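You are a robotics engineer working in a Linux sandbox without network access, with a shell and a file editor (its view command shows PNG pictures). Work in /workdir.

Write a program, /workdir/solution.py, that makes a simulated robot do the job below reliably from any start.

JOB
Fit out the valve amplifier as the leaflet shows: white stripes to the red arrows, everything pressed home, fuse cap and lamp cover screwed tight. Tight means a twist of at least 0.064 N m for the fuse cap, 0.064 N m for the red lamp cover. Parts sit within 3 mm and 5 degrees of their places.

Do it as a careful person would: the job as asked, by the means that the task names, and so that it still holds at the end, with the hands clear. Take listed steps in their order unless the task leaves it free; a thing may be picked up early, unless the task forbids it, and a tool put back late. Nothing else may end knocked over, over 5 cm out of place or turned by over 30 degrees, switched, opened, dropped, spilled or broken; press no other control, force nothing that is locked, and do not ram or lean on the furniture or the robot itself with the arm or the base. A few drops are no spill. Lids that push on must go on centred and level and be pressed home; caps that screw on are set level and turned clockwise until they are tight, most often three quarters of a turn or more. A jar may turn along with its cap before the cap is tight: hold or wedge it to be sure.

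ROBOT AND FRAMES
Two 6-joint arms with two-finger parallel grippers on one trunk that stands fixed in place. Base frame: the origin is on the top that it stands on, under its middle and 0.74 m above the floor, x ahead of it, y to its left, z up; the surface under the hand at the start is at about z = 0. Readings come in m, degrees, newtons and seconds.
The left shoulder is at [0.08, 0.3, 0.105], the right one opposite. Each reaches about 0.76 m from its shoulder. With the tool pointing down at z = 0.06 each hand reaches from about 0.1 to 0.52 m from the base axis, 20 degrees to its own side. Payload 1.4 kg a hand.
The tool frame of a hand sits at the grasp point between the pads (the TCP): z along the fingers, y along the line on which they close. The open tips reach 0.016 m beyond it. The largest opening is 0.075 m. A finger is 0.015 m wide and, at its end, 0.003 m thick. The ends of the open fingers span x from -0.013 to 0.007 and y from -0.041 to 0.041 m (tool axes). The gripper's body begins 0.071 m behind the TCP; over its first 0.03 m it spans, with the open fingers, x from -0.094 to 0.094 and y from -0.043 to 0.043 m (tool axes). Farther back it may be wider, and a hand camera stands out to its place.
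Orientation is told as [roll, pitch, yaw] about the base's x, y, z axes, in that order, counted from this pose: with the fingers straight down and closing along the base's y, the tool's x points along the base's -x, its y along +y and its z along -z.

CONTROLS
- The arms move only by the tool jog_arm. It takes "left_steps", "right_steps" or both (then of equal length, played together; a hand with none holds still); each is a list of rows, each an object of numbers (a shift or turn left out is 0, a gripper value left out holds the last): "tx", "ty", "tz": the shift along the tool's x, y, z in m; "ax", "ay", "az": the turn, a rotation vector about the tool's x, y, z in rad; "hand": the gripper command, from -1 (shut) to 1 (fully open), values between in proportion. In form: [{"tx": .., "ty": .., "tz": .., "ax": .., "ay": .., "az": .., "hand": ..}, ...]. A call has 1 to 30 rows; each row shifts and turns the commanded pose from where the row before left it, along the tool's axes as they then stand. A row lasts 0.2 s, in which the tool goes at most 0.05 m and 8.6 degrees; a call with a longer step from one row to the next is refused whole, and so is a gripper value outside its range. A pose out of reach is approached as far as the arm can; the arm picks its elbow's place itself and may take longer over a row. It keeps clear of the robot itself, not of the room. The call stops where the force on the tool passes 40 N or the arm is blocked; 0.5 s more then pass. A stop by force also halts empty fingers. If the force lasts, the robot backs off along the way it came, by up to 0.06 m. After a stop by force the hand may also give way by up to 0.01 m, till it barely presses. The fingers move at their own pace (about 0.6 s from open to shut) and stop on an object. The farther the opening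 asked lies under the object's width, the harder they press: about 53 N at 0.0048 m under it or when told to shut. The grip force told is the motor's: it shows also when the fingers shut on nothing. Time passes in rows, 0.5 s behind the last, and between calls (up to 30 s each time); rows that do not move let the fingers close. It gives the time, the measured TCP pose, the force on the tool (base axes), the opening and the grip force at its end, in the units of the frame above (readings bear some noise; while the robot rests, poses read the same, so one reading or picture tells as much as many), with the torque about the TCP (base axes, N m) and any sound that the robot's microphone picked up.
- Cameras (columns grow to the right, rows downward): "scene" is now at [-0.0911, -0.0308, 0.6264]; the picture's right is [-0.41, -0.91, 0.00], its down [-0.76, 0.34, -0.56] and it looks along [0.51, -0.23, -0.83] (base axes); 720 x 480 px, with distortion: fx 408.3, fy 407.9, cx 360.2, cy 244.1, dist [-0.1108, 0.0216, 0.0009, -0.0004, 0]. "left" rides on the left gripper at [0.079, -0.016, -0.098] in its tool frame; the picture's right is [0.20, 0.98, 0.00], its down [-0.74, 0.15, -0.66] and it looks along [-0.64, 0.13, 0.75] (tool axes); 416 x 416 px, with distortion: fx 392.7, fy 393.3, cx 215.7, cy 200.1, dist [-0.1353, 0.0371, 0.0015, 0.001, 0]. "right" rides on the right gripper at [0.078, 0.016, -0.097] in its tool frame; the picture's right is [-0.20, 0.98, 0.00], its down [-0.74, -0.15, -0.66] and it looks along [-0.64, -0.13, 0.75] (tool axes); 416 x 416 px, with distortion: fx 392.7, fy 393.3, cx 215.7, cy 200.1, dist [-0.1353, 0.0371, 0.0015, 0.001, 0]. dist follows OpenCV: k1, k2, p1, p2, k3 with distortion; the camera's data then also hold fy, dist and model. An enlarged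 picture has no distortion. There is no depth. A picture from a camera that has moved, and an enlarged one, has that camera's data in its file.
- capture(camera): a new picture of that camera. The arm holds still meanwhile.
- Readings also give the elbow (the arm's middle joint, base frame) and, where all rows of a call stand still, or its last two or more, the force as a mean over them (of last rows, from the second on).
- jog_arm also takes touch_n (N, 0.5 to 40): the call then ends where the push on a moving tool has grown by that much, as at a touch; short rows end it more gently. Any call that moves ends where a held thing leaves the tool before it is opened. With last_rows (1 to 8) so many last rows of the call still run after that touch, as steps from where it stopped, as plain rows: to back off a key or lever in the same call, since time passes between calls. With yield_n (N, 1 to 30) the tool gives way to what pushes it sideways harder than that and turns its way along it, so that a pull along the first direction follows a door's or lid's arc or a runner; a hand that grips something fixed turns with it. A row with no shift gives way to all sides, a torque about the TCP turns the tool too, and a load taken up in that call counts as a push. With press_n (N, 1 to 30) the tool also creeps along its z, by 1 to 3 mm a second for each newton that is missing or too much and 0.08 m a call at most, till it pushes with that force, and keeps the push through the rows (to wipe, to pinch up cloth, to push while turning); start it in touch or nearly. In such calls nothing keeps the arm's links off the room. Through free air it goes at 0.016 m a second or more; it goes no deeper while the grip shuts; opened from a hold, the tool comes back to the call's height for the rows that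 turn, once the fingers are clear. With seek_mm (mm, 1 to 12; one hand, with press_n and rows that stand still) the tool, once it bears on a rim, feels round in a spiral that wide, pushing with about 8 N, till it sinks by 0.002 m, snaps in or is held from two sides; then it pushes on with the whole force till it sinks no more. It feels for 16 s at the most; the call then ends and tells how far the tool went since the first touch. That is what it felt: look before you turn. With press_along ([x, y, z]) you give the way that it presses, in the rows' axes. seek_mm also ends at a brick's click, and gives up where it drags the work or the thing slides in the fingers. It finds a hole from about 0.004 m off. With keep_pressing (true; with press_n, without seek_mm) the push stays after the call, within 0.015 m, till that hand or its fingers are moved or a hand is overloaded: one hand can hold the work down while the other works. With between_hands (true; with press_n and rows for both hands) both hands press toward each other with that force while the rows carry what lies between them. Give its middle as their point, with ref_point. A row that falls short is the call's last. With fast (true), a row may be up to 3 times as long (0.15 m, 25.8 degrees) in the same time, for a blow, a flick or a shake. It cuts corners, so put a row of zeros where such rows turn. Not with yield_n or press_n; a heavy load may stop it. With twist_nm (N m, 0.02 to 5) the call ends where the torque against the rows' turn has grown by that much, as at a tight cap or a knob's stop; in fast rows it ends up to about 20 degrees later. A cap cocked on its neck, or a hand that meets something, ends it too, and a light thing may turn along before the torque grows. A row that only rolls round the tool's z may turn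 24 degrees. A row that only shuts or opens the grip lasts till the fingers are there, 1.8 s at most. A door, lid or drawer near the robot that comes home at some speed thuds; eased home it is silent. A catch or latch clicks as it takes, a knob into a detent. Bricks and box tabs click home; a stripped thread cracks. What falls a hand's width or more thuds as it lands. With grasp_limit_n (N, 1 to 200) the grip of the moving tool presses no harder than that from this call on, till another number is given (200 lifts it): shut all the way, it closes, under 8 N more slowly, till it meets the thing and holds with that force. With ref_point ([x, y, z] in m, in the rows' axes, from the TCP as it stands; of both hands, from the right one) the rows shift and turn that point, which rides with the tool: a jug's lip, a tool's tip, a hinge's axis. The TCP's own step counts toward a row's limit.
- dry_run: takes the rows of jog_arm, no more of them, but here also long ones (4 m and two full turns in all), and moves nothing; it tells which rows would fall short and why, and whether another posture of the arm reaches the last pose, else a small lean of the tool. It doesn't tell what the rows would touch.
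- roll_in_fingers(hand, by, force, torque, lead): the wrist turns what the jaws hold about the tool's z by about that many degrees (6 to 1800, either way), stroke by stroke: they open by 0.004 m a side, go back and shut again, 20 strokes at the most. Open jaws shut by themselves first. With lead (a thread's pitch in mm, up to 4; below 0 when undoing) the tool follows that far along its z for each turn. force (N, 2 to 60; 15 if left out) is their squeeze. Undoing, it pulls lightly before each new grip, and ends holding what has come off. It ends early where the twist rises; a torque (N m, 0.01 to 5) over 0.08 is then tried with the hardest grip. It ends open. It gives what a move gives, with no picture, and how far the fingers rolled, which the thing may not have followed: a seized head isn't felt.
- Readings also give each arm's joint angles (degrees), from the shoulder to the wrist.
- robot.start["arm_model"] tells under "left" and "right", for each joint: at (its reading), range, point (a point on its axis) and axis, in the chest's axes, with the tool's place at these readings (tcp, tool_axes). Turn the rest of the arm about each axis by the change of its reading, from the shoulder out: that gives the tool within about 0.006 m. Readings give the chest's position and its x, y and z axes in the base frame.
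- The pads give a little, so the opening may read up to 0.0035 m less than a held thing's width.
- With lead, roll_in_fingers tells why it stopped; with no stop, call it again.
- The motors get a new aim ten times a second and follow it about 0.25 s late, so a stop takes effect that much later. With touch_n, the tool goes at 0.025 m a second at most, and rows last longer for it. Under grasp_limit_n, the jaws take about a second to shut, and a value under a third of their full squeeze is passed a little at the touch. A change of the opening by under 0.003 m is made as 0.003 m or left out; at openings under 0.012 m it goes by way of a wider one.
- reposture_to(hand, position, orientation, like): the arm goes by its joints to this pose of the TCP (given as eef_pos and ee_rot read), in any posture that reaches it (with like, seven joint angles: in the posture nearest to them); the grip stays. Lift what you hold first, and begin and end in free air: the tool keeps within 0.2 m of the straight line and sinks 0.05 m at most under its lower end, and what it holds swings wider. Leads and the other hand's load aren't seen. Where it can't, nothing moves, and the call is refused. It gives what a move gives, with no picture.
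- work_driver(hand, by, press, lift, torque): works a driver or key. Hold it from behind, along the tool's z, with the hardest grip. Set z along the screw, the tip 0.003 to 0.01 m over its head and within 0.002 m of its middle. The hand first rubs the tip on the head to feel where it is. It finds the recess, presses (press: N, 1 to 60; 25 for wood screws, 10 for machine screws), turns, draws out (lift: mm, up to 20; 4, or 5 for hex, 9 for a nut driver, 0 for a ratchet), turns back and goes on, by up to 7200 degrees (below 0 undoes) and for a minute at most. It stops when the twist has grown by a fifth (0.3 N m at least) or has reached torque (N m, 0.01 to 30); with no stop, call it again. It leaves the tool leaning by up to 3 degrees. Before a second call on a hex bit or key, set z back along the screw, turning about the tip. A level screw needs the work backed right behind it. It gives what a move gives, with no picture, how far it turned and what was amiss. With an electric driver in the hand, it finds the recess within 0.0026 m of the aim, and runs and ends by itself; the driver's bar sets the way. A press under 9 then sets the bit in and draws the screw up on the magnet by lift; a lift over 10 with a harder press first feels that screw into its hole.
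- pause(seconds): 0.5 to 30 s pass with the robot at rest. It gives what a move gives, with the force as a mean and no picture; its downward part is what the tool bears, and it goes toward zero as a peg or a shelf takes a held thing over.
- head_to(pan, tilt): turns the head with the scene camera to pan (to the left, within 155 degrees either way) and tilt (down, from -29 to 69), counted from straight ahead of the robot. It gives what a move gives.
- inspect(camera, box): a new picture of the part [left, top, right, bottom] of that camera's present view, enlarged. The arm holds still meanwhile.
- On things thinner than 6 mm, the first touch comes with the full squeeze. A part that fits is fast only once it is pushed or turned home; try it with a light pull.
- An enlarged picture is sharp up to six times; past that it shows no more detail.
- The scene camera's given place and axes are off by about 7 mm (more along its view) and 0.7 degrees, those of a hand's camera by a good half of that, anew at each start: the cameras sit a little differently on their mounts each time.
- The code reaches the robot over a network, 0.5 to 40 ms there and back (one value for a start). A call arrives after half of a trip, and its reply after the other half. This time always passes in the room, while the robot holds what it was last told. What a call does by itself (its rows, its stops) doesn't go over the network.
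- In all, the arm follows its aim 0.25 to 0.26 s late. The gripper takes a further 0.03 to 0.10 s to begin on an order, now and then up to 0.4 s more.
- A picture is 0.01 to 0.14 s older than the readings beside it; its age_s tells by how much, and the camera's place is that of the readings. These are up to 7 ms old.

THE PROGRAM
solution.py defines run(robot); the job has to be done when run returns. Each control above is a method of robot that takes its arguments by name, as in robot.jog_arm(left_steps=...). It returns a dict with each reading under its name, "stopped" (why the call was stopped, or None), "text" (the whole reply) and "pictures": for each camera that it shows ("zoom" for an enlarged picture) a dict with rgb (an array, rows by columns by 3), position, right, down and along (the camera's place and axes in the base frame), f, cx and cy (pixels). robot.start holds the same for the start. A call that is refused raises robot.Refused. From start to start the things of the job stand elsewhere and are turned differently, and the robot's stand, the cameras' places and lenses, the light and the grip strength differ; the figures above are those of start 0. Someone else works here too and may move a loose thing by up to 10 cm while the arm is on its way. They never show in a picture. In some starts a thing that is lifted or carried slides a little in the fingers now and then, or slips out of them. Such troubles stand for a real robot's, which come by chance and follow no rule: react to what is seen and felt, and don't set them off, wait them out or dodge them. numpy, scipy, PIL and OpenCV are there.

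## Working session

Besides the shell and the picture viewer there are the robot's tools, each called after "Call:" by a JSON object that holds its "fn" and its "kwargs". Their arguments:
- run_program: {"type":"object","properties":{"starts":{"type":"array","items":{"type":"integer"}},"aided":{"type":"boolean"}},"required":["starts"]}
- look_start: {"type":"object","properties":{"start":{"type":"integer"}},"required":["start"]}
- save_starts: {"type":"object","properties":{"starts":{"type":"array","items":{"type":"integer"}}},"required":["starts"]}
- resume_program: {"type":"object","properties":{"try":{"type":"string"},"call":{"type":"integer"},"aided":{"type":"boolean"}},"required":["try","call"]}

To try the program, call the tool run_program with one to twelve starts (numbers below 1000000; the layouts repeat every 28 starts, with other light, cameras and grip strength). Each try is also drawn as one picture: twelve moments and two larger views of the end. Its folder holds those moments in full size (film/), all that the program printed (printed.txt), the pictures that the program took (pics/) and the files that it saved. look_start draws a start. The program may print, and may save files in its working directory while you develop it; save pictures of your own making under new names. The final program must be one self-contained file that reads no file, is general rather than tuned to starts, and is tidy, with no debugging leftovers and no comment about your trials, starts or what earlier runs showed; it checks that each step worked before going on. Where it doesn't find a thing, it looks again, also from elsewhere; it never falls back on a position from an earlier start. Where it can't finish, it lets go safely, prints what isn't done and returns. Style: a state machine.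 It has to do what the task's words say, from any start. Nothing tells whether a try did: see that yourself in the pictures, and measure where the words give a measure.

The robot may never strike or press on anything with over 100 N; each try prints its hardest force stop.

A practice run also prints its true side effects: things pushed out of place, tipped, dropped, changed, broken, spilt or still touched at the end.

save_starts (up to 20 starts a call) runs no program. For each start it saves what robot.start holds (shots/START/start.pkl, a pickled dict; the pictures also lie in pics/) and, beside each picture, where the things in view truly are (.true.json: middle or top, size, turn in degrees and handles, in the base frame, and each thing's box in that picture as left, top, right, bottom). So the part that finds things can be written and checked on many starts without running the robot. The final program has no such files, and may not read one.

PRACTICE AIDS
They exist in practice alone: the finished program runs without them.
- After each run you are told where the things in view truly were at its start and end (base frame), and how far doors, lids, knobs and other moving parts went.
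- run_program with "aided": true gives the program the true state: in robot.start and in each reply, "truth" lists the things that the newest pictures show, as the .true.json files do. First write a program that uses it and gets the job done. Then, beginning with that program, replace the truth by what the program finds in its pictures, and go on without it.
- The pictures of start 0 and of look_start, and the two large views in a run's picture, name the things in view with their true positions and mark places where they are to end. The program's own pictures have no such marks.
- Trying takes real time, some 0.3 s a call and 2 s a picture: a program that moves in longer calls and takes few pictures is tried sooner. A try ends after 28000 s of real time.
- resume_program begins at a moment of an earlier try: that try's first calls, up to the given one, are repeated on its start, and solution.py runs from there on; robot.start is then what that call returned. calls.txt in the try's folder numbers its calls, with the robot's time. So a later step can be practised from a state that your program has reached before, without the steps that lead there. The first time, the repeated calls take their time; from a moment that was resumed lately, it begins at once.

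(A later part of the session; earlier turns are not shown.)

```bash
cd /workdir; cut -c1-210 runs/025_start0/log.txt | grep -v -E "^ *[0-9]+ (approach|grasp|set_down|insert|confirm) cpu" | head -330
```

```text
  40 prepare cpu 2.2 
  48 survey cpu 18.0 [('blue capacitor', 1), ('short valve', 2), ('red lamp cover', 1), ('cream knob', 1), ('valve shield', 2), ('fuse cap', 1)] unseen 1014
  68    GIVE UP fuse cap [122.  195.7   8.9]
  68 search cpu 2.5 [('red lamp cover', 1), ('cream knob', 1), ('valve shield', 2), ('fuse cap', 1)] unseen 972
  74 search cpu 1.0 [('red lamp cover', 1), ('cream knob', 1), ('valve shield', 1), ('fuse cap', 1)] unseen 838
  77 search cpu 0.6 [('red lamp cover', 1), ('cream knob', 1), ('valve shield', 1)] unseen 747
  79 search cpu 0.5 [('red lamp cover', 1), ('cream knob', 1), ('valve shield', 1)] unseen 652
  82 search cpu 0.9 [('red lamp cover', 1), ('cream knob', 1)] unseen 584
  84 search cpu 0.7 [('red lamp cover', 1)] unseen 519
  87 search cpu 0.5 [('red lamp cover', 1)] unseen 443
  93 search cpu 1.9 [] unseen 414
  93 search cpu 0.0 [] unseen 414
  93 choose cpu 2.8 === blue capacitor at [123.1 183.1  18.8] stands 0 may_seat 0 cost 9.5 left
 100    check #1 q 0.61 moved [ 0.6 -2.1 -3. ] stripe 1 or 1 err [-0.5  1.3 -0.3] tyaw -145/-55 ttilt 90
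 109    check #2 q 0.60 moved [-1.   1.   3.2] stripe 1 or 1 err [-1.5  2.3  2.3] tyaw -145/-55 ttilt 90
 109    level 1.3 -> [-0.2 -0.  -0.7]
 114    take w 31.6 miss [ 2.2  0.1 -4.2] F [2.6 0.3 4.8] g 53.0
 116    inhand #3 q 0.51 reg 0 stripe 1 d [0.3 0.4 0.9] [ 0.3 -0.4  0.1] foot [101.3 212.1  50.6] err [-1.9  0.4  1. ] tyaw -145/-56 ttilt 90
 120 carry cpu 0.5 -> lay [-111.5 -176.5   17. ] toolz [ 13.8   7.6 -98.7]
 120    inhand #4 q 0.61 reg 0 stripe 1 d [-0.3  0.3  0.3] [0.1 0.  0. ] foot [-112.4 -176.8   36.6] err [ 0.8 -3.7  2.7] tyaw 121/-150 ttilt 90
 125 choose cpu 1.5 === tall valve at [-191.9  325.6   14.7] stands 0 may_seat 1 cost 3.6 right
 130    check #5 q 0.49 moved [-2.7 -1.7  1.7] stripe 0 or 1 err [-4.2  1.9  0.6] tyaw -47/-137 ttilt 90
 135    check #6 q 0.50 moved [-0.2  0.4  3. ] stripe 0 or 1 err [-4.   1.8  2.7] tyaw -47/-136 ttilt 90
 135    level 1.7 -> [-0.2 -0.3 -0.4]
 139    take w 30.0 miss [1.1 0.1 0.5] F [-1.1  0.3  1.7] g 53.3
 140    inhand #7 q 0.41 reg 0 stripe 0 d [ 0.2  0.1 -0. ] [-0.7 -0.   0. ] foot [-163.2  339.8   42.6] err [-4.6  1.   3. ] tyaw -43/-136 ttilt 89
 145 carry cpu 1.2 -> hole [-76.  322.4   8. ] toolz [-57.3  56.8 -59.1]
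 145    inhand #8 q 0.47 reg 0 stripe 0 d [-0.2  2.6 -0.1] [1.5 0.  0. ] foot [-75.7 318.6  38.4] err [-0.4 -1.1  2.4] tyaw -61/-135 ttilt 1
 145    rack n 0 d [0. 0.] -0.0
 151    push 4.0 foot [-76.5 320.9   9.6] F [ 0.7 -0.3  3.5]
 152    slide [-0.7  0.7 -0. ] -> True foot [-77.  321.1  10. ] aim [-76.  322.4   8. ]
 155 choose cpu 1.3 === tall valve at [-76.  322.4  58. ] stands 1 may_seat 1 cost 0.5 right
 160    rack n 4 d [-3.6 -2.1] -0.1
 160    check #9 q 0.53 moved [-3.3 -1.8  0.9] stripe 1 or 1 err [-4.2  0.3  0.9] tyaw -62/-152 ttilt 0
 160    level 0.9 -> [-0.  -0.  -0.3]
 164    take w 30.8 miss [-0.6 -0.4  1.1] F [0.2 0.2 2.4] g 53.2
 165    inhand #10 q 0.50 reg 0 stripe 1 d [-1.  -0.7  0.4] [-0.4  0.3  1.5] foot [-78.5 320.3  32.3] err [-3.5 -0.3  1.3] tyaw -61/-151 ttilt 0
 168 carry cpu 0.2 -> SEAT [62. 96. 45.] toolz [ 13.8  -1.4 -99. ]
 168    inhand #11 q 0.53 reg 0 stripe 1 d [-0.   0.7  0.1] [0.1 0.1 0.2] foot [61.4 97.9 69.6] err [-2.1  1.1 -0.4] tyaw -91/180 ttilt 1
 168    holder [60.2 97.1 55.5] d [-1.8  1.1  0. ]
 174    lower -> True foot [61.  96.6 45. ] aim [60.2 97.1 45. ]
 175    push 9 foot [60.6 96.6 44. ] F [ 0.9  0.3 11.4]
 176    push 18 foot [60.4 96.6 43.4] F [-4.4 -1.  15. ]
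 178    ! jog_arm heard: snap
 178    push 26 foot [58.6 96.1 40.8] F [-0.1  0.  23.9]
 181    CONFIRM #12 tall valve q 0.54 d [-0.6  0.4 -0.3] tilt 0.3 err [-2.3  1.1  0. ] tyaw -91/180 ttilt 0 stripe 1 -1.4 TRUEYAW -91.0
 181 choose cpu 0.5 === tall valve at [-128.2  212.5   16.2] stands 0 may_seat 1 cost 4.1 right
 185    check #13 q 0.45 moved [-4.1 -1.7 -1.3] stripe 0 or 1 err [-3.8 -0.6  0.5] tyaw 26/-63 ttilt 90
 190    check #14 q 0.52 moved [0.2 1.4 2.4] stripe 0 or 1 err [-4.   0.6  1.8] tyaw 26/-64 ttilt 90
 190    level 0.8 -> [-0.  -0.1 -0.1]
 195    take w 29.8 miss [-0.1  0.8  2. ] F [-0.2 -0.7 -0.2] g 52.8
 196    inhand #15 q 0.47 reg 0 stripe 0 d [0.  1.  0.2] [0.3 0.1 0. ] foot [-164.4  243.3   44.5] err [-2.7  0.5  1.4] tyaw 27/-64 ttilt 90
 201 carry cpu 0.8 -> lay [-196.4 -322.4   16. ] toolz [ 18.5  -0.8 -98.3]
 201    inhand #16 q 0.54 reg 0 stripe 0 d [-0.5  1.4  1.5] [2.3 0.1 0. ] foot [-197.8 -319.7   39.9] err [-1.3 -4.1  3.9] tyaw -94/-180 ttilt 91
 206 choose cpu 0.7 === tall valve at [-246.4 -322.6   16. ] stands 0 may_seat 1 cost 2.2 right
 209    check #17 q 0.45 moved [1.4 4.2 1.6] stripe 0 or 1 err [ 0.5 -2.7  2.7] tyaw -90/179 ttilt 90
 215    check #18 q 0.47 moved [-0.2 -0.5 -1.8] stripe 0 or 1 err [ 0.3 -3.5  0.3] tyaw -90/180 ttilt 90
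 215    level -0.7 -> [ 0.  -0.   0.1]
 219    take w 29.8 miss [0.2 0.1 1.8] F [ 0.7 -0.7  0.9] g 53.3
 220    inhand #19 q 0.53 reg 0 stripe 0 d [1.3 1.5 0.7] [-2.2 -0.8  0. ] foot [-215.1 -318.2   42. ] err [ 0.4 -4.1  4.4] tyaw -90/179 ttilt 90
 227 carry cpu 0.9 -> hole [-79.7 258.4   8. ] toolz [ 21.7  75.9 -61.4]
 227    inhand #20 q 0.55 reg 0 stripe 0 d [ 0.5  1.1 -0.1] [ 0.1 -0.4 -0. ] foot [-82.5 255.5  42.1] err [-3.4  0.7  0.1] tyaw -121/166 ttilt 1
 227    rack n 1 d [0.9 0.2] -0.0
 233    push 4.0 foot [-78.9 257.9   8. ] F [ 0.1 -1.1  4.3]
 234    slide [ 0.3  1.  -0. ] -> True foot [-79.1 259.5   8.6] aim [-78.8 258.6   8. ]
 237 choose cpu 0.7 === tall valve at [-78.8 258.6  58. ] stands 1 may_seat 1 cost 0.5 right
 242    rack n 1 d [2.4 1.1] -0.0
 242    check #21 q 0.53 moved [0.6 1.4 1.1] stripe 1 or 1 err [-3.3  1.4  1.1] tyaw -122/148 ttilt 0
 242    level 1.1 -> [-0.1 -0.  -0.2]
 245    take w 30.8 miss [ 0.2 -1.2  0.6] F [-0.4  0.   1.2] g 54.0
 246    inhand #22 q 0.49 reg 0 stripe 1 d [-1.3 -2.   0.5] [-1.3  0.3 -0.2] foot [-78.5 259.1  30. ] err [-3.1  2.   0.9] tyaw -122/148 ttilt 1
 250 carry cpu 0.3 -> SEAT [62. 34. 45.] toolz [ 14.   -2.6 -99. ]
 250    inhand #23 q 0.54 reg 5 stripe 1 d [-0.2  0.2  0.3] [-0.1 -0.1  1. ] foot [62.5 34.7 69.6] err [-0.4 -0.2 -0.4] tyaw -90/-179 ttilt 0
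 250    holder [62.3 33.9 55.5] d [ 0.3 -0.1  0. ]
 256    lower -> True foot [61.9 33.4 46. ] aim [62.3 33.9 45. ]
 257    push 9 foot [61.4 34.  45. ] F [ 0.  -0.5  8.5]
 258    push 18 foot [61.2 34.5 44.4] F [ 3.   0.2 18. ]
 260    ! jog_arm heard: snap
 260    push 26 foot [59.6 34.5 41.7] F [ 0.9 -0.6 24.1]
 263    CONFIRM #24 tall valve q 0.54 d [-0.5  0.4 -0.5] tilt 0.3 err [-0.2 -0.1  0. ] tyaw -91/180 ttilt 0 stripe 1 -0.2 TRUEYAW -91.0
 263 choose cpu 0.5 === rectifier valve at [ 47.5 322.4  63.4] stands 1 may_seat 1 cost 1.1 right
 266    check #25 q 0.71 moved [-1.4 -1.   1.3] stripe 1 or 1 err [-4.   1.6  1.7] tyaw -90/178 ttilt 0
 269    rack n 1 d [-1.3 -0.2] -0.0
 269    check #26 q 0.67 moved [-0.  -0.2  0.5] stripe 1 or 1 err [-4.1  1.4  2.2] tyaw -90/179 ttilt 0
 269    level 1.2 -> [-0.1 -0.  -0.3]
 273    take w 37.2 miss [ 0.9 -0.2  0.5] F [ 0.1 -0.2  1.4] g 52.8
 274    inhand #27 q 0.65 reg 0 stripe 1 d [-1.1  0.1  0.7] [0.3 0.6 0.8] foot [ 45.4 319.8  33.9] err [-4.6  0.6  1.9] tyaw -90/179 ttilt 1
 278 carry cpu 0.3 -> SEAT [ 62. -32.  45.] toolz [ 22.7  13.6 -96.4]
 278    inhand #28 q 0.66 reg 0 stripe 1 d [ 0.1 -0.2  0.1] [ 0.   0.2 -0.3] foot [ 58.2 -30.8  70.4] err [-1.4  0.4  0.4] tyaw -90/180 ttilt 1
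 278    holder [ 61.1 -31.3  55.5] d [-0.9  0.7  0. ]
 284    lower -> True foot [ 61.6 -31.6  45.9] aim [ 61.1 -31.3  45. ]
 285    push 9 foot [ 60.9 -31.2  44.9] F [ 2.8 -1.2  9.5]
 287    push 18 foot [ 60.3 -31.4  43.9] F [ 0.2 -0.8 17.1]
 288    ! jog_arm heard: snap
 288    push 26 foot [ 58.2 -32.   40.8] F [ 2.9 -0.9 25.4]
 291    CONFIRM #29 rectifier valve q 0.63 d [-0.6 -0.8 -0.9] tilt 0.2 err [-1.4  0.7  1. ] tyaw -89/180 ttilt 0 stripe 1 -0.3 TRUEYAW -89.0
 291 choose cpu 1.4 === blue capacitor at [-146.9 -197.2   17. ] stands 0 may_seat 1 cost 2.1 right
 295    check #30 q 0.76 moved [-1.7 -0.1  2.8] stripe 1 or 1 err [-1.4 -2.8  2.5] tyaw 120/-151 ttilt 90
 301    check #31 q 0.72 moved [ 0.1 -1.2 -0.5] stripe 1 or 1 err [-1.3 -4.1  2.9] tyaw 120/-151 ttilt 90
 301    level 2.9 -> [-0.2 -0.1 -0.4]
 305    take w 32.0 miss [ 0.5 -0.6  2.3] F [-0.5 -0.6 -0.2] g 52.5
 306    inhand #32 q 0.71 reg 0 stripe 1 d [-1.   0.4 -1. ] [0.2 0.6 3.9] foot [-127.6 -184.8   43.7] err [-0.8 -3.9  2.9] tyaw 119/-151 ttilt 90
 310    ! jog_arm right hand out of reach, approached as far as the arm can: row 6 (row 6: joint 4 at its end (1 is at the shoulder); short by 0.009 m and 4.0 degrees)
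 310      rows [[-94, 3, 120, 72, 67, 53], [-92, -8, 109, 88, 71, 50], [-47, -5, 102, 88, 92, 62], [-14, -2, 97, 88, 107, 72], [26, 0, 91, 88, 125, 83], [72, 4, 84, 88, 146, 96], [77, 9, 93, 76, 149, 94]]
 311 TROUBLE in carry : a pose is out of the right arm's reach
 311 recover cpu 0.0 
 316 carry cpu 0.4 -> hole [-77.6 259.4   8. ] toolz [ 43.2  73.7 -51.9]
 316    inhand #33 q 0.65 reg 0 stripe 1 d [-0.4 -0.7 -0.3] [-0.4  0.2  0.4] foot [-79.8 257.3  38.2] err [-2.4 -0.7  1.2] tyaw -14/-104 ttilt 1
 316    rack n 0 d [0. 0.] -0.0
 322    push 4.0 foot [-78.6 257.    8.8] F [0.1 0.2 1.7]
 322    slide [ 0.5  0.9 -0. ] -> True foot [-77.8 258.1   9.5] aim [-77.6 259.4   8. ]
 325 choose cpu 1.6 === blue capacitor at [-77.6 259.4  49. ] stands 1 may_seat 1 cost 0.4 right
 329    rack n 3 d [ 0.3 -0.9] -0.0
 329    check #34 q 0.61 moved [ 0.  -1.   0.8] stripe 1 or 1 err [-3.7  0.5  0.8] tyaw -15/-105 ttilt 0
 329    level 0.8 -> [-0.  -0.1 -0.1]
 333    take w 32.2 miss [-0.1  1.5  0.4] F [-2.3 -3.2 -0.3] g 52.6
 334    inhand #35 q 0.64 reg 0 stripe 1 d [-0.1  0.7  0.6] [0.5 0.1 0.5] foot [-79.2 256.6  29.7] err [-3.5  0.1  1.7] tyaw -15/-105 ttilt 2
 338 carry cpu 0.3 -> SEAT [ -2. -62.  45.] toolz [ 26.2   8.1 -96.2]
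 338    inhand #36 q 0.58 reg 19 stripe 1 d [-0.2 -0.1  0.3] [ 0.   0.1 -0.1] foot [ -2.9 -61.1  72.3] err [-0.4 -0.2  0.3] tyaw -90/-180 ttilt 1
 338    holder [ -2.1 -62.2  55.5] d [-0.1 -0.2  0. ]
 342    lower -> True foot [ -2.  -62.2  46. ] aim [ -2.1 -62.2  45. ]
 343    push 9 foot [ -2.5 -62.3  45.3] F [-5.   1.   6.2]
 345    ! jog_arm heard: snap
 345    push 18 foot [ -2.3 -62.8  43.7] F [ 0.  -0.8 15.6]
 348    CONFIRM #37 blue capacitor q 0.61 d [-0.2  0.1 -1.8] tilt 2.2 err [-0.6 -0.2  0. ] tyaw -90/180 ttilt 0 stripe 1 -0.4 TRUEYAW -90.0
 348 choose cpu 0.8 === blue capacitor at [195.5 292.4  17.6] stands 0 may_seat 1 cost 2.8 right
 353    check #38 q 0.74 moved [ 2.1 -2.7  2.2] stripe 0 or 1 err [-2.8  1.6  2.2] tyaw -58/-149 ttilt 90
 357    check #39 q 0.56 moved [ 0.7 -0.9 -2. ] stripe 0 or 1 err [-2.2  0.9  0.6] tyaw -58/-149 ttilt 90
 357    level 0.6 -> [-0.1 -0.  -0.2]
 361    take w 32.0 miss [ 3.7 -0.3  2.2] F [-0.9 -0.4 -0.3] g 53.2
 362    inhand #40 q 0.68 reg 0 stripe 0 d [-1.  -0.6  3.8] [-0.7  0.  -0. ] foot [226.9 306.9  40.9] err [-6.5 -0.4  0.8] tyaw -53/-149 ttilt 89
 366 carry cpu 0.2 -> hole [-77.2 320.5   8. ] toolz [-53.1  53.9 -65.4]
 366    inhand #41 q 0.65 reg 0 stripe 0 d [ 0.6 -0.5  0.2] [-0.3  0.  -0. ] foot [-76.2 319.2  41.3] err [-2.1  1.3  6.3] tyaw -59/-135 ttilt 3
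 366    rack n 0 d [0. 0.] -0.0
 372    push 4.0 foot [-77.6 321.8  14.9] F [2.4 0.4 3.6]
 373    slide [-0.7  0.7 -0. ] -> True foot [-77.9 322.3  15.2] aim [-77.2 320.5   8. ]
 376 choose cpu 0.8 === blue capacitor at [-77.2 320.5  49. ] stands 1 may_seat 1 cost 0.4 right
 380    rack n 5 d [-0.5  0.2] 0.0
 380    check #42 q 0.62 moved [-1.2  0.4  1.8] stripe 1 or 1 err [-3.4  0.9  1.8] tyaw -59/-150 ttilt 0
 380    level 1.8 -> [-0.1 -0.1 -0.3]
 384    take w 32.8 miss [ 0.5 -0.9  0.9] F [-0.5 -1.6 -0.3] g 52.7
 385    inhand #43 q 0.59 reg 0 stripe 1 d [-0.6 -0.9  0.3] [-0.5  0.6  1.6] foot [-78.8 318.3  30.5] err [-2.7  0.4  2.5] tyaw -59/-149 ttilt 1
 390 carry cpu 0.8 -> SEAT [  -2. -124.   45.] toolz [ 26.3  -1.9 -96.5]
 390    inhand #44 q 0.60 reg 5 stripe 1 d [ 0.  -0.   0.3] [ 0.   0.1 -0. ] foot [  -2.8 -127.3   74.6] err [-0.3 -0.2  0.6] tyaw -91/180 ttilt 0
 390    holder [  -2.1 -123.8   55.5] d [-0.1  0.2  0. ]
 398    lower -> True foot [  -1.6 -125.    46.5] aim [  -2.1 -123.8   45. ]
 400    push 9 foot [  -2.4 -124.2   45.9] F [ 2.8 -1.4  8.3]
 401    push 18 foot [  -3.1 -124.3   45. ] F [-1.4  0.6 14.8]
 402    ! jog_arm heard: snap
 402    push 26 foot [  -5.  -123.8   40.8] F [-1.5  2.1 21.6]
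 406    CONFIRM #45 blue capacitor q 0.56 d [-1.1 -0.5  0.7] tilt 1.4 err [-0.6  0.2  0. ] tyaw -90/180 ttilt 0 stripe 1 -1.2 TRUEYAW -90.0
 406 choose cpu 3.8 === short valve at [145.5 125.3  13.6] stands 0 may_seat 1 cost 4.7 right
 415    check #46 q 0.60 moved [ 1.1 -1.3  0.9] stripe 0 or 1 err [ 0.1 -0.1  0.3] tyaw -94/179 ttilt 91
 420    check #47 q 0.63 moved [-1.6  0.6 -1.2] stripe 0 or 1 err [-1.5  0.4 -0.5] tyaw -94/179 ttilt 91
 420    level -0.7 -> [0.  0.  0.1]
 424    take w 25.8 miss [ 1.9  0.9 -5.6] F [-4.2 -1.4  2.8] g 52.8
 426    inhand #48 q 0.71 reg 0 stripe 0 d [ 0.1 -0.2 -0.6] [-0.6 -0.1  0. ] foot [173.3 123.5  41.7] err [-2.2  1.7  0.1] tyaw -96/180 ttilt 91
 431 carry cpu 0.7 -> lay [-213.4 -341.4   14.8] toolz [   2.1   -1.3 -100. ]
 431    inhand #49 q 0.61 reg 0 stripe 0 d [ 0.8 -1.9 -0.1] [-1.5 -1.   0. ] foot [-212.6 -342.7   33.2] err [-0.7 -3.2  4.5] tyaw -127/149 ttilt 92
 436 choose cpu 4.1 === short valve at [-246.4 -322.6   14.1] stands 0 may_seat 1 cost 2.4 right
 442    check #50 q 0.52 moved [3.5 0.1 0.9] stripe 0 or 1 err [ 1.4 -2.9  1.5] tyaw -122/151 ttilt 91
 449    check #51 q 0.55 moved [-3.1 -1.6  2.4] stripe 0 or 1 err [-1.8 -4.6  3.6] tyaw -122/151 ttilt 91
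 449    level 3.5 -> [-0.1  0.4 -0.5]
 452    take w 26.0 miss [ 0.6 -0.9  1.1] F [0.4 0.1 0.8] g 53.7
 453    inhand #52 q 0.56 reg 0 stripe 0 d [ 0.2  1.3 -0.7] [ 0.6 -0.4 -0. ] foot [-225.9 -332.5   46.3] err [-1.6 -3.1  3.7] tyaw -121/151 ttilt 91
 461 carry cpu 2.2 -> hole [-77.8 258.7   8. ] toolz [ 44.1  75.2 -49. ]
 461    inhand #53 q 0.55 reg 0 stripe 0 d [ 0.6 -0.7 -0.7] [-0.4 -0.4  0. ] foot [-80.2 257.7  40.3] err [-2.5  1.2  0.3] tyaw -137/150 ttilt 1
 461    rack n 0 d [0. 0.] -0.0
 467    push 4.0 foot [-78.2 256.9   8.5] F [-0.7  1.   2.6]
 468    slide [ 0.5  0.9 -0. ] -> True foot [-77.7 257.6   8.7] aim [-77.8 258.7   8. ]
 471 choose cpu 3.7 === short valve at [-77.8 258.7  46. ] stands 1 may_seat 1 cost 0.4 right
 479    rack n 4 d [2.1 0.4] -0.0
 479    check #54 q 0.56 moved [ 0.6 -0.6  0.5] stripe 1 or 1 err [-2.8  1.1  0.5] tyaw -137/132 ttilt 0
 479    level 0.5 -> [-0.  -0.  -0.1]
 482    take w 26.2 miss [-0.3 -0.7  1.5] F [0.3 1.6 3.1] g 52.9
 483    inhand #55 q 0.57 reg 0 stripe 1 d [-0.8 -1.1  0.7] [-0.7  0.4 -0.4] foot [-77.5 256.1  27.7] err [-2.4  1.4  1.7] tyaw -137/132 ttilt 0
 486 carry cpu 0.1 -> SEAT [ -2. 136.  45.] toolz [ 26.4   5.5 -96.3]
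 486    inhand #56 q 0.49 reg 10 stripe 1 d [-0.2 -0.2  0.3] [-0.1  0.1  0.1] foot [ -2.9 135.4  71.6] err [-0.7 -0.3 -0.4] tyaw -89/-180 ttilt 1
 486    holder [ -2.  135.9  55.5] d [ 0.  -0.1  0. ]
 492    lower -> True foot [ -1.7 135.7  46.6] aim [ -2.  135.9  45. ]
 493    push 9 foot [ -2.6 135.5  45.6] F [0.7 0.  9.8]
 494    push 18 foot [ -2.9 134.8  45.2] F [ 2.   1.5 18.2]
 496    ! jog_arm heard: snap
 496    push 26 foot [ -5.8 133.7  41.4] F [-1.6  0.6 23.1]
 499    CONFIRM #57 short valve q 0.55 d [-0.9 -0.   0.1] tilt 0.1 err [-0.5 -0.1  0. ] tyaw -89/180 ttilt 0 stripe 1 0.4 TRUEYAW -89.0
 499 choose cpu 3.1 === short valve at [134.   65.7  15.1] stands 0 may_seat 1 cost 4.6 right
 506    check #58 q 0.66 moved [-0.5  1.6 -0.8] stripe 0 or 1 err [-0.9  2.4  0.2] tyaw 36/-50 ttilt 91
 512    check #59 q 0.58 moved [1.  0.3 0.6] stripe 0 or 1 err [-0.8  2.1  0. ] tyaw 36/-52 ttilt 91
 512    level -0.1 -> [0. 0. 0.]
 518    take w 25.8 miss [ 0.9 -0.9 -1.7] F [3.4 0.5 4.1] g 53.1
 519    inhand #60 q 0.53 reg 0 stripe 0 d [-0.2  0.1  0.5] [0.2 0.3 0. ] foot [107.9  95.6  43.8] err [-1.   1.8  1. ] tyaw 34/-52 ttilt 91
 524 carry cpu 0.7 -> lay [-147.5  -35.2   14.8] toolz [  -0.2    1.5 -100. ]
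 524    inhand #61 q 0.48 reg 0 stripe 0 d [-0.5  0.1  0.7] [0.9 0.5 0. ] foot [-147.6  -37.2   35.7] err [-0.2 -1.2  0.6] tyaw -178/90 ttilt 90
 529 choose cpu 2.9 === short valve at [-147.7    2.8   14.1] stands 0 may_seat 1 cost 2.3 right
 536    check #62 q 0.58 moved [ 1.6 -2.2 -1.9] stripe 0 or 1 err [ 0.8 -1.4 -1.3] tyaw 177/91 ttilt 91
 541    check #63 q 0.63 moved [-1.8  1.4  2.3] stripe 0 or 1 err [-0.1  0.1  0.4] tyaw 177/90 ttilt 91
 541    level 0.2 -> [ 0.  0. -0.]
 544    take w 26.0 miss [1.2 0.4 1.6] F [0.  1.4 1.5] g 52.9
 546    inhand #64 q 0.54 reg 7 stripe 0 d [-0.4  0.4  0. ] [0.6 0.3 0. ] foot [-147.3  -20.3   44. ] err [ 0.1 -0.3  0.5] tyaw 176/90 ttilt 91
 550 carry cpu 0.4 -> hole [-75.7 259.2   8. ] toolz [ 42.9  75.1 -50.2]
 550    inhand #65 q 0.56 reg 0 stripe 0 d [ 0.7 -1.  -0.5] [-0.4 -0.3  0. ] foot [-77.6 260.4  39.5] err [-2.1  2.4  0.5] tyaw -135/147 ttilt 1
 550    rack n 0 d [0. 0.] -0.0
 556    push 4.0 foot [-78.4 257.2   8. ] F [0.6 0.2 4.4]
 557    slide [ 0.5  0.9 -0. ] -> True foot [-77.6 258.9   8.9] aim [-75.7 259.2   8. ]
 560 choose cpu 3.0 === short valve at [-75.7 259.2  46. ] stands 1 may_seat 1 cost 0.5 right
 567    rack n 4 d [ 2.9 -1.4] 0.1
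 567    check #66 q 0.55 moved [ 0.3 -2.   0.9] stripe 1 or 1 err [-0.3  0.2  0.9] tyaw -135/134 ttilt 0
 567    level 0.9 -> [ 0.  -0.1 -0.1]
 570    take w 26.2 miss [ 0.3 -1.  -0. ] F [0.6 2.1 1.9] g 53.2
 571    inhand #67 q 0.55 reg 12 stripe 1 d [-0.1 -1.  -0. ] [-0.9  0.4 -1.5] foot [-76.5 254.7  28.9] err [-0.7  0.1  0.9] tyaw -136/133 ttilt 0
 574 carry cpu 0.4 -> SEAT [-2. 74. 45.] toolz [ 26.    6.  -96.4]
 574    inhand #68 q 0.55 reg 11 stripe 1 d [-0.1 -0.9  0.4] [-0.6  0.1  1.5] foot [-2.8 75.3 73. ] err [-0.4  0.1 -1. ] tyaw -88/-179 ttilt 1
 574    holder [-2.  74.  55.5] d [-0.  0.  0.]
 580    lower -> True foot [-1.3 74.  45.9] aim [-2. 74. 45.]
 582    push 9 foot [-1.8 73.9 44.8] F [-0.4 -0.5  8.8]
 583    push 18 foot [-2.5 73.6 44.2] F [-0.8 -1.3 15.6]
 584    ! jog_arm heard: snap
 584    push 26 foot [-4.8 72.9 39.6] F [-1.3 -0.4 22.2]
 587    CONFIRM #69 short valve q 0.55 d [-1.2 -0.2  0.7] tilt 0.3 err [-0.5  0.   0. ] tyaw -90/180 ttilt 0 stripe 1 -0.5 TRUEYAW -90.0
 587 choose cpu 2.0 === short valve at [-214.7   69.5   14.3] stands 0 may_seat 1 cost 9.2 right
 592    check #70 q 0.62 moved [ 0.1 -1.6 -1.1] stripe 0 or 1 err [-0.7 -1.3 -0.5] tyaw -171/102 ttilt 91
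 597    check #71 q 0.58 moved [-0.7  1.1  1.6] stripe 0 or 1 err [-1.5 -0.2  0.8] tyaw -171/102 ttilt 91
 597    level 0.7 -> [ 0.   0.1 -0.1]
 602    take w 24.6 miss [1.8 0.7 1.2] F [-0.8  0.7  0.4] g 53.1
 604    MISTAKEN #72 q 0.14 err [-10.1  -0.8   0.6] tyaw -169/89 ttilt 91
 609 TROUBLE in grasp : what the fingers hold does not look like the short valve
 611 recover cpu 0.0 
 611 search cpu 0.0 [] unseen 383
 611 choose cpu 2.0 === short valve at [-225.2   69.4   14.8] stands 0 may_seat 1 cost 9.3 right
 619    check #73 q 0.27 moved [0. 0. 0.] stripe 0 or 0 err [-9.7  0.4  0.8] tyaw -167/89 ttilt 91
 619    GIVE UP short valve [-225.2   69.4   14.8]
 619 TROUBLE in approach : no short valve shows where it was expected
 619 recover cpu 0.0 
 619 search cpu 0.0 [] unseen 410
 619 choose cpu 2.2 === short valve at [-217.5   66.9   14.8] stands 0 may_seat 1 cost 9.4 right
 623    check #74 q 0.59 moved [ 1.2  0.4 -0.3] stripe 0 or 1 err [-1.  -1.7  0.5] tyaw -167/106 ttilt 91
 623    would not reach right [-0.1]
 623    would not reach right [-0.3]
 623    would not reach right [-4.4]
 631    check #75 q 0.58 moved [-2.3  1.2 -0.4] stripe 0 or 1 err [-3.3 -0.4  0.3] tyaw -167/106 ttilt 91
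 631    level 0.2 -> [ 0.  0. -0.]
 636    take w 25.2 miss [1.2 0.7 1.6] F [-0.2 -0.8  1.3] g 53.3
 637    inhand #76 q 0.68 reg 0 stripe 0 d [-2.3 -0.1  0.1] [-0.   2.4 -0. ] foot [-204.2   44.9   45.1] err [-2.  -0.1  0.4] tyaw -162/109 ttilt 90
 647 carry cpu 1.7 -> lay [-208.4 -322.4   14.8] toolz [ 36.8  -2.1 -93. ]
 647    inhand #77 q 0.61 reg 0 stripe 0 d [-0.3  0.5 -0.4] [ 0.1 -0.  -0. ] foot [-210.9 -324.    36.4] err [-0.4 -4.4  4.2] tyaw -89/-180 ttilt 90
 652 choose cpu 0.8 === short valve at [-246.4 -322.6   14.1] stands 0 may_seat 1 cost 2.3 right
 654    check #78 q 0.58 moved [0.7 2.5 1.5] stripe 0 or 1 err [-1.2 -3.2  2. ] tyaw -93/-180 ttilt 91
 656    check #79 q 0.52 moved [-0.2 -1.   0.5] stripe 0 or 1 err [-1.4 -4.1  2.4] tyaw -93/180 ttilt 91
 656    level 2.3 -> [-0.1  0.1 -0.3]
 660    take w 26.0 miss [1.9 0.7 1.5] F [ 0.7 -0.5  1. ] g 53.0
 661    inhand #80 q 0.57 reg 0 stripe 0 d [-0.2  1.3  0.2] [ 0.3 -0.1 -0. ] foot [-223.2 -322.9   45.6] err [ 0.3 -4.   3.9] tyaw -93/180 ttilt 91
 669 carry cpu 2.1 -> hole [-72.8 257.7   8. ] toolz [ 43.4  74.7 -50.4]
 669    inhand #81 q 0.56 reg 0 stripe 0 d [ 0.5 -0.8 -0.1] [-0.7 -0.5  0. ] foot [-72.  256.2  39.1] err [-1.4  1.6  1.1] tyaw -135/139 ttilt 1
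 669    rack n 0 d [0. 0.] -0.0
 675    push 4.0 foot [-77.1 257.2   8.4] F [1.3 1.4 1.6]
 676    slide [ 0.5  0.9 -0. ] -> True foot [-77.4 258.6   9. ] aim [-72.8 257.7   8. ]
 679 choose cpu 0.7 === short valve at [-72.8 257.7  46. ] stands 1 may_seat 1 cost 0.6 right
 683    rack n 3 d [-1.5  0.9] -0.0
 683    check #82 q 0.57 moved [-3.5 -0.6  0.3] stripe 1 or 1 err [-2.1  1.   0.3] tyaw -134/135 ttilt 0
 683    level 0.3 -> [-0. -0. -0.]
 687    take w 26.8 miss [-1.2 -0.8  1.9] F [0.3 0.9 0.2] g 52.9
 688    inhand #83 q 0.59 reg 5 stripe 1 d [-0.1 -1.   0.7] [-0.8  0.1 -0.7] foot [-75.8 255.2  30.8] err [-0.9  0.1  0.8] tyaw -134/135 ttilt 0
 692 carry cpu 0.4 -> SEAT [-2. 12. 45.] toolz [ 23.7  12.2 -96.4]
 692    inhand #84 q 0.58 reg 6 stripe 1 d [ 0.  -0.7 -0.1] [-0.4  0.   0.6] foot [-4.2 11.7 72.5] err [ 0.1 -0.4 -0.5] tyaw -89/-180 ttilt 1
 692    holder [-2.  11.6 55.5] d [-0.  -0.4  0. ]
 698    lower -> True foot [-0.7 11.9 46.3] aim [-2.  11.6 45. ]
 699    push 9 foot [-2.3 12.  45. ] F [0.3 0.  6.3]
 700    push 18 foot [-3.  12.7 44. ] F [-0.3 -0.7 14.1]
 702    ! jog_arm heard: snap
 702    push 26 foot [-4.6 12.3 40.8] F [-0.5  0.  21.4]
 704    CONFIRM #85 short valve q 0.53 d [-0.5 -0.2 -0. ] tilt 0.0 err [-0.5 -0.4  0. ] tyaw -89/180 ttilt 0 stripe 1 0.3 TRUEYAW -89.0
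 704 choose cpu 2.7 === valve shield at [-172.8 -389.5   19.4] stands 0 may_seat 1 cost 3.3 right
 711    check #86 q 0.75 moved [-1.1  0.1  0.9] stripe 0 or 1 err [ 0.7 -4.4  2.4] tyaw 175/-102 ttilt 90
 714    check #87 q 0.69 moved [ 0.6 -0.2  1.5] stripe 0 or 1 err [ 1.4 -4.6  3.7] tyaw 175/-101 ttilt 90
 714    level 4.2 -> [-0.1  0.3 -0.5]
 718    take w 34.0 miss [-0.2  0.   0.1] F [-0.1  1.8  0.1] g 53.1
 719    inhand #88 q 0.66 reg 0 stripe 1 d [-0.1  1.1 -0.5] [0. 0. 0.] foot [-166.  -344.5   52.2] err [ 0.7 -2.8  4.5] tyaw 176/-101 ttilt 91
 725 carry cpu 1.7 -> lay [-278.7  184.8   17.5] toolz [ 21.8  13.4 -96.7]
 725    inhand #89 q 0.66 reg 0 stripe 1 d [ 0.3 -0.   0.2] [-0.  0. -0.] foot [-280.1  183.4   41.6] err [-1.3  1.   2.4] tyaw -63/30 ttilt 90
 730 choose cpu 2.8 === valve shield at [-248.5  202.4   17.5] stands 0 may_seat 1 cost 1.9 left
 735    check #90 q 0.67 moved [ 0.  -3.9  2.3] stripe 0 or 1 err [-1.1  0.8  1.7] tyaw -59/30 ttilt 90
 741    check #91 q 0.82 moved [-0.4 -2.7 -0.2] stripe 0 or 1 err [-1.3 -2.2  1.4] tyaw -59/30 ttilt 90
 741    level 1.9 -> [ 0.   0.2 -0.4]
 745    take w 33.6 miss [1.  0.6 0.5] F [-0.4  1.  -0.1] g 53.1
 746    inhand #92 q 0.64 reg 0 stripe 1 d [ 0.3  0.1 -0.4] [-0.2 -0.2  0. ] foot [-261.6  190.5   42.1] err [-0.8 -1.1  1.1] tyaw -61/30 ttilt 90
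 750 carry cpu 0.2 -> SEAT [ -2. 136.  57.] toolz [ 73.7 -20.7 -64.4]
 750    inhand #93 q 0.70 reg 0 stripe 1 d [-0.2 -0.1  0.3] [0.3 0.  0. ] foot [ -1.5 136.4 138.5] err [ 1.2  2.6 -0.5] tyaw 175/75 ttilt 1
 751    inhand #94 q 0.75 reg 0 stripe 1 d [-0.2  0.4 -0.4] [0.3 0.3 0. ] foot [ -2.3 135.7 135.3] err [-0.6  0.9 -0.7] tyaw 175/75 ttilt 0
 758    lower -> True foot [ -1.1 137.   59. ] aim [ -2. 136.  57.]
 760    push 9 foot [ -2.  137.2  57. ] F [ 0.  -0.8  9.1]
 761    push 18 foot [ -3.2 139.2  54.3] F [-0.1 -0.9 17.1]
 762    push 20 foot [ -3.6 139.5  53.7] F [-0.7  1.2 18.6]
 764    ! jog_arm stops so far: 1 | stopped in row 4 (left hand): the arm was blocked; the commanded pose is now the measured one
 764 TROUBLE in insert : the left arm has stopped: stopped in row 4 (left hand): the arm was blocked; the commanded pose is now the measured one
 766 recover cpu 0.0 
 771 carry cpu 0.1 -> stand [-149.3  402.8    0. ] toolz [-40.7 -64.2 -65. ]
 771    inhand #95 q 0.78 reg 0 stripe 1 d [ 0.5 -0.3 -0. ] [-0.   0.1 -0. ] foot [-149.9  411.4   20.1] err [ 0.5 -0.8  0. ] tyaw 70/-30 ttilt 2
 772    inhand #96 q 0.78 reg 0 stripe 1 d [ 0.2 -0.2  0.1] [-0. -0.  0.] foot [-150.5  403.1   20. ] err [ 0.2 -1.   0. ] tyaw 70/-30 ttilt 0
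 776 choose cpu 2.9 === valve shield at [-149.3  402.8   35. ] stands 1 may_seat 1 cost 0.6 right
 785    check #97 q 0.62 moved [-6.8  2.7  4.4] stripe 0 or 1 err [-4.1  0.9  4.4] tyaw 69/-30 ttilt 0
 785    level 4.4 -> [-0.1 -0.3 -0.7]
 786    check #98 q 0.65 moved [0.2 0.6 0.4] stripe 0 or 1 err [-4.   1.1  4.1] tyaw 69/-30 ttilt 0
 786    level 4.1 -> [-0.1 -0.3 -0.6]
 790    take w 33.8 miss [-1.4  0.7 -0.6] F [0.8 1.9 1.9] g 53.2
 791    inhand #99 q 0.59 reg 0 stripe 1 d [-0.3  0.1  0.6] [0.1 0.1 0. ] foot [-160.6  393.8   32.7] err [-3.4 -0.5  3.7] tyaw 69/-30 ttilt 1
 794 carry cpu 0.1 -> SEAT [ -2. 136.  57.] toolz [ 23.8  13.8 -96.1]
 794    inhand #100 q 0.71 reg 0 stripe 1 d [-0.2 -0.1  0.2] [0.1 0.1 0. ] foot [ -3.5 135.9 132.9] err [-1.   0.8 -0.1] tyaw 24/-75 ttilt 0
 803    lower -> True foot [ -1.9 135.9  59. ] aim [ -2. 136.  57.]
 804    push 9 foot [ -2.8 135.9  58.6] F [ 0.  -0.7  9.3]
 805    push 18 foot [ -3.5 135.5  58. ] F [ 0.2 -0.4 16.4]
 807    push 20 foot [ -3.7 135.5  57.8] F [ 1.2 -0.8 18.2]
 808    push 24 foot [ -4.6 134.9  56.7] F [-0.1 -0.8 21.3]
 809    push 28 foot [ -6.5 133.8  52.6] F [ 0.5 -0.9 23. ]
 809 TROUBLE in insert : the valve shield does not go home
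 812 recover cpu 0.0 
 818 carry cpu 0.6 -> stand [-246.4 -322.6    0. ] toolz [-27.2  -0.7 -96.2]
 818    inhand #101 q 0.61 reg 0 stripe 1 d [ 0.4 -0.  -0.1] [0.  0.1 0. ] foot [-246.  -320.9   24. ] err [ 0.5 -4.6  5. ] tyaw 174/76 ttilt 2
 823 choose cpu 2.4 === valve shield at [-246.4 -322.6   35. ] stands 1 may_seat 1 cost 0.5 right
 827    check #102 q 0.68 moved [-1.5  3.7  4.5] stripe 0 or 1 err [-1.5 -3.3  4.5] tyaw 175/76 ttilt 0
 827    level 4.5 -> [ 0.1  0.1 -0.4]
 831    take w 33.6 miss [-1.5 -0.   0.7] F [-0.2  0.5  1.3] g 53.1
 832    inhand #103 q 0.61 reg 0 stripe 1 d [0.3 0.5 0.6] [ 0.3 -0.5 -0. ] foot [-236.8 -311.    34.5] err [ 0.8 -4.   4.5] tyaw 175/76 ttilt 1
 836    ! jog_arm right hand out of reach, approached as far as the arm can: row 12 (row 12: joint 4 at its end (1 is at the shoulder); short by 0.024 m and 6.0 degrees) | stops so far: 1
 836      rows [[-70, 5, 102, 75, 116, 95], [-55, 4, 93, 83, 115, 91], [-25, 1, 87, 85, 112, 76], [-7, -1, 84, 86, 111, 67], [19, -3, 79, 88, 109, 54], [23, -2, 89, 77, 109, 51]]
 837 TROUBLE in carry : a pose is out of the right arm's reach
 837 recover cpu 0.0 
 840 carry cpu 0.1 -> SEAT [-2. 74. 57.] toolz [ 10.1  39.2 -91.5]
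 840    inhand #104 q 0.70 reg 0 stripe 1 d [ 0.3 -0.1  0.3] [-0.  0. -0.] foot [ -2.1  71.6 133.5] err [-0.6 -0.3 -0.5] tyaw 54/-45 ttilt 1
 847    lower -> True foot [-2.  74.6 57. ] aim [-2. 74. 57.]
 849    push 9 foot [-2.9 73.5 55.9] F [2.8 1.3 8.6]
```

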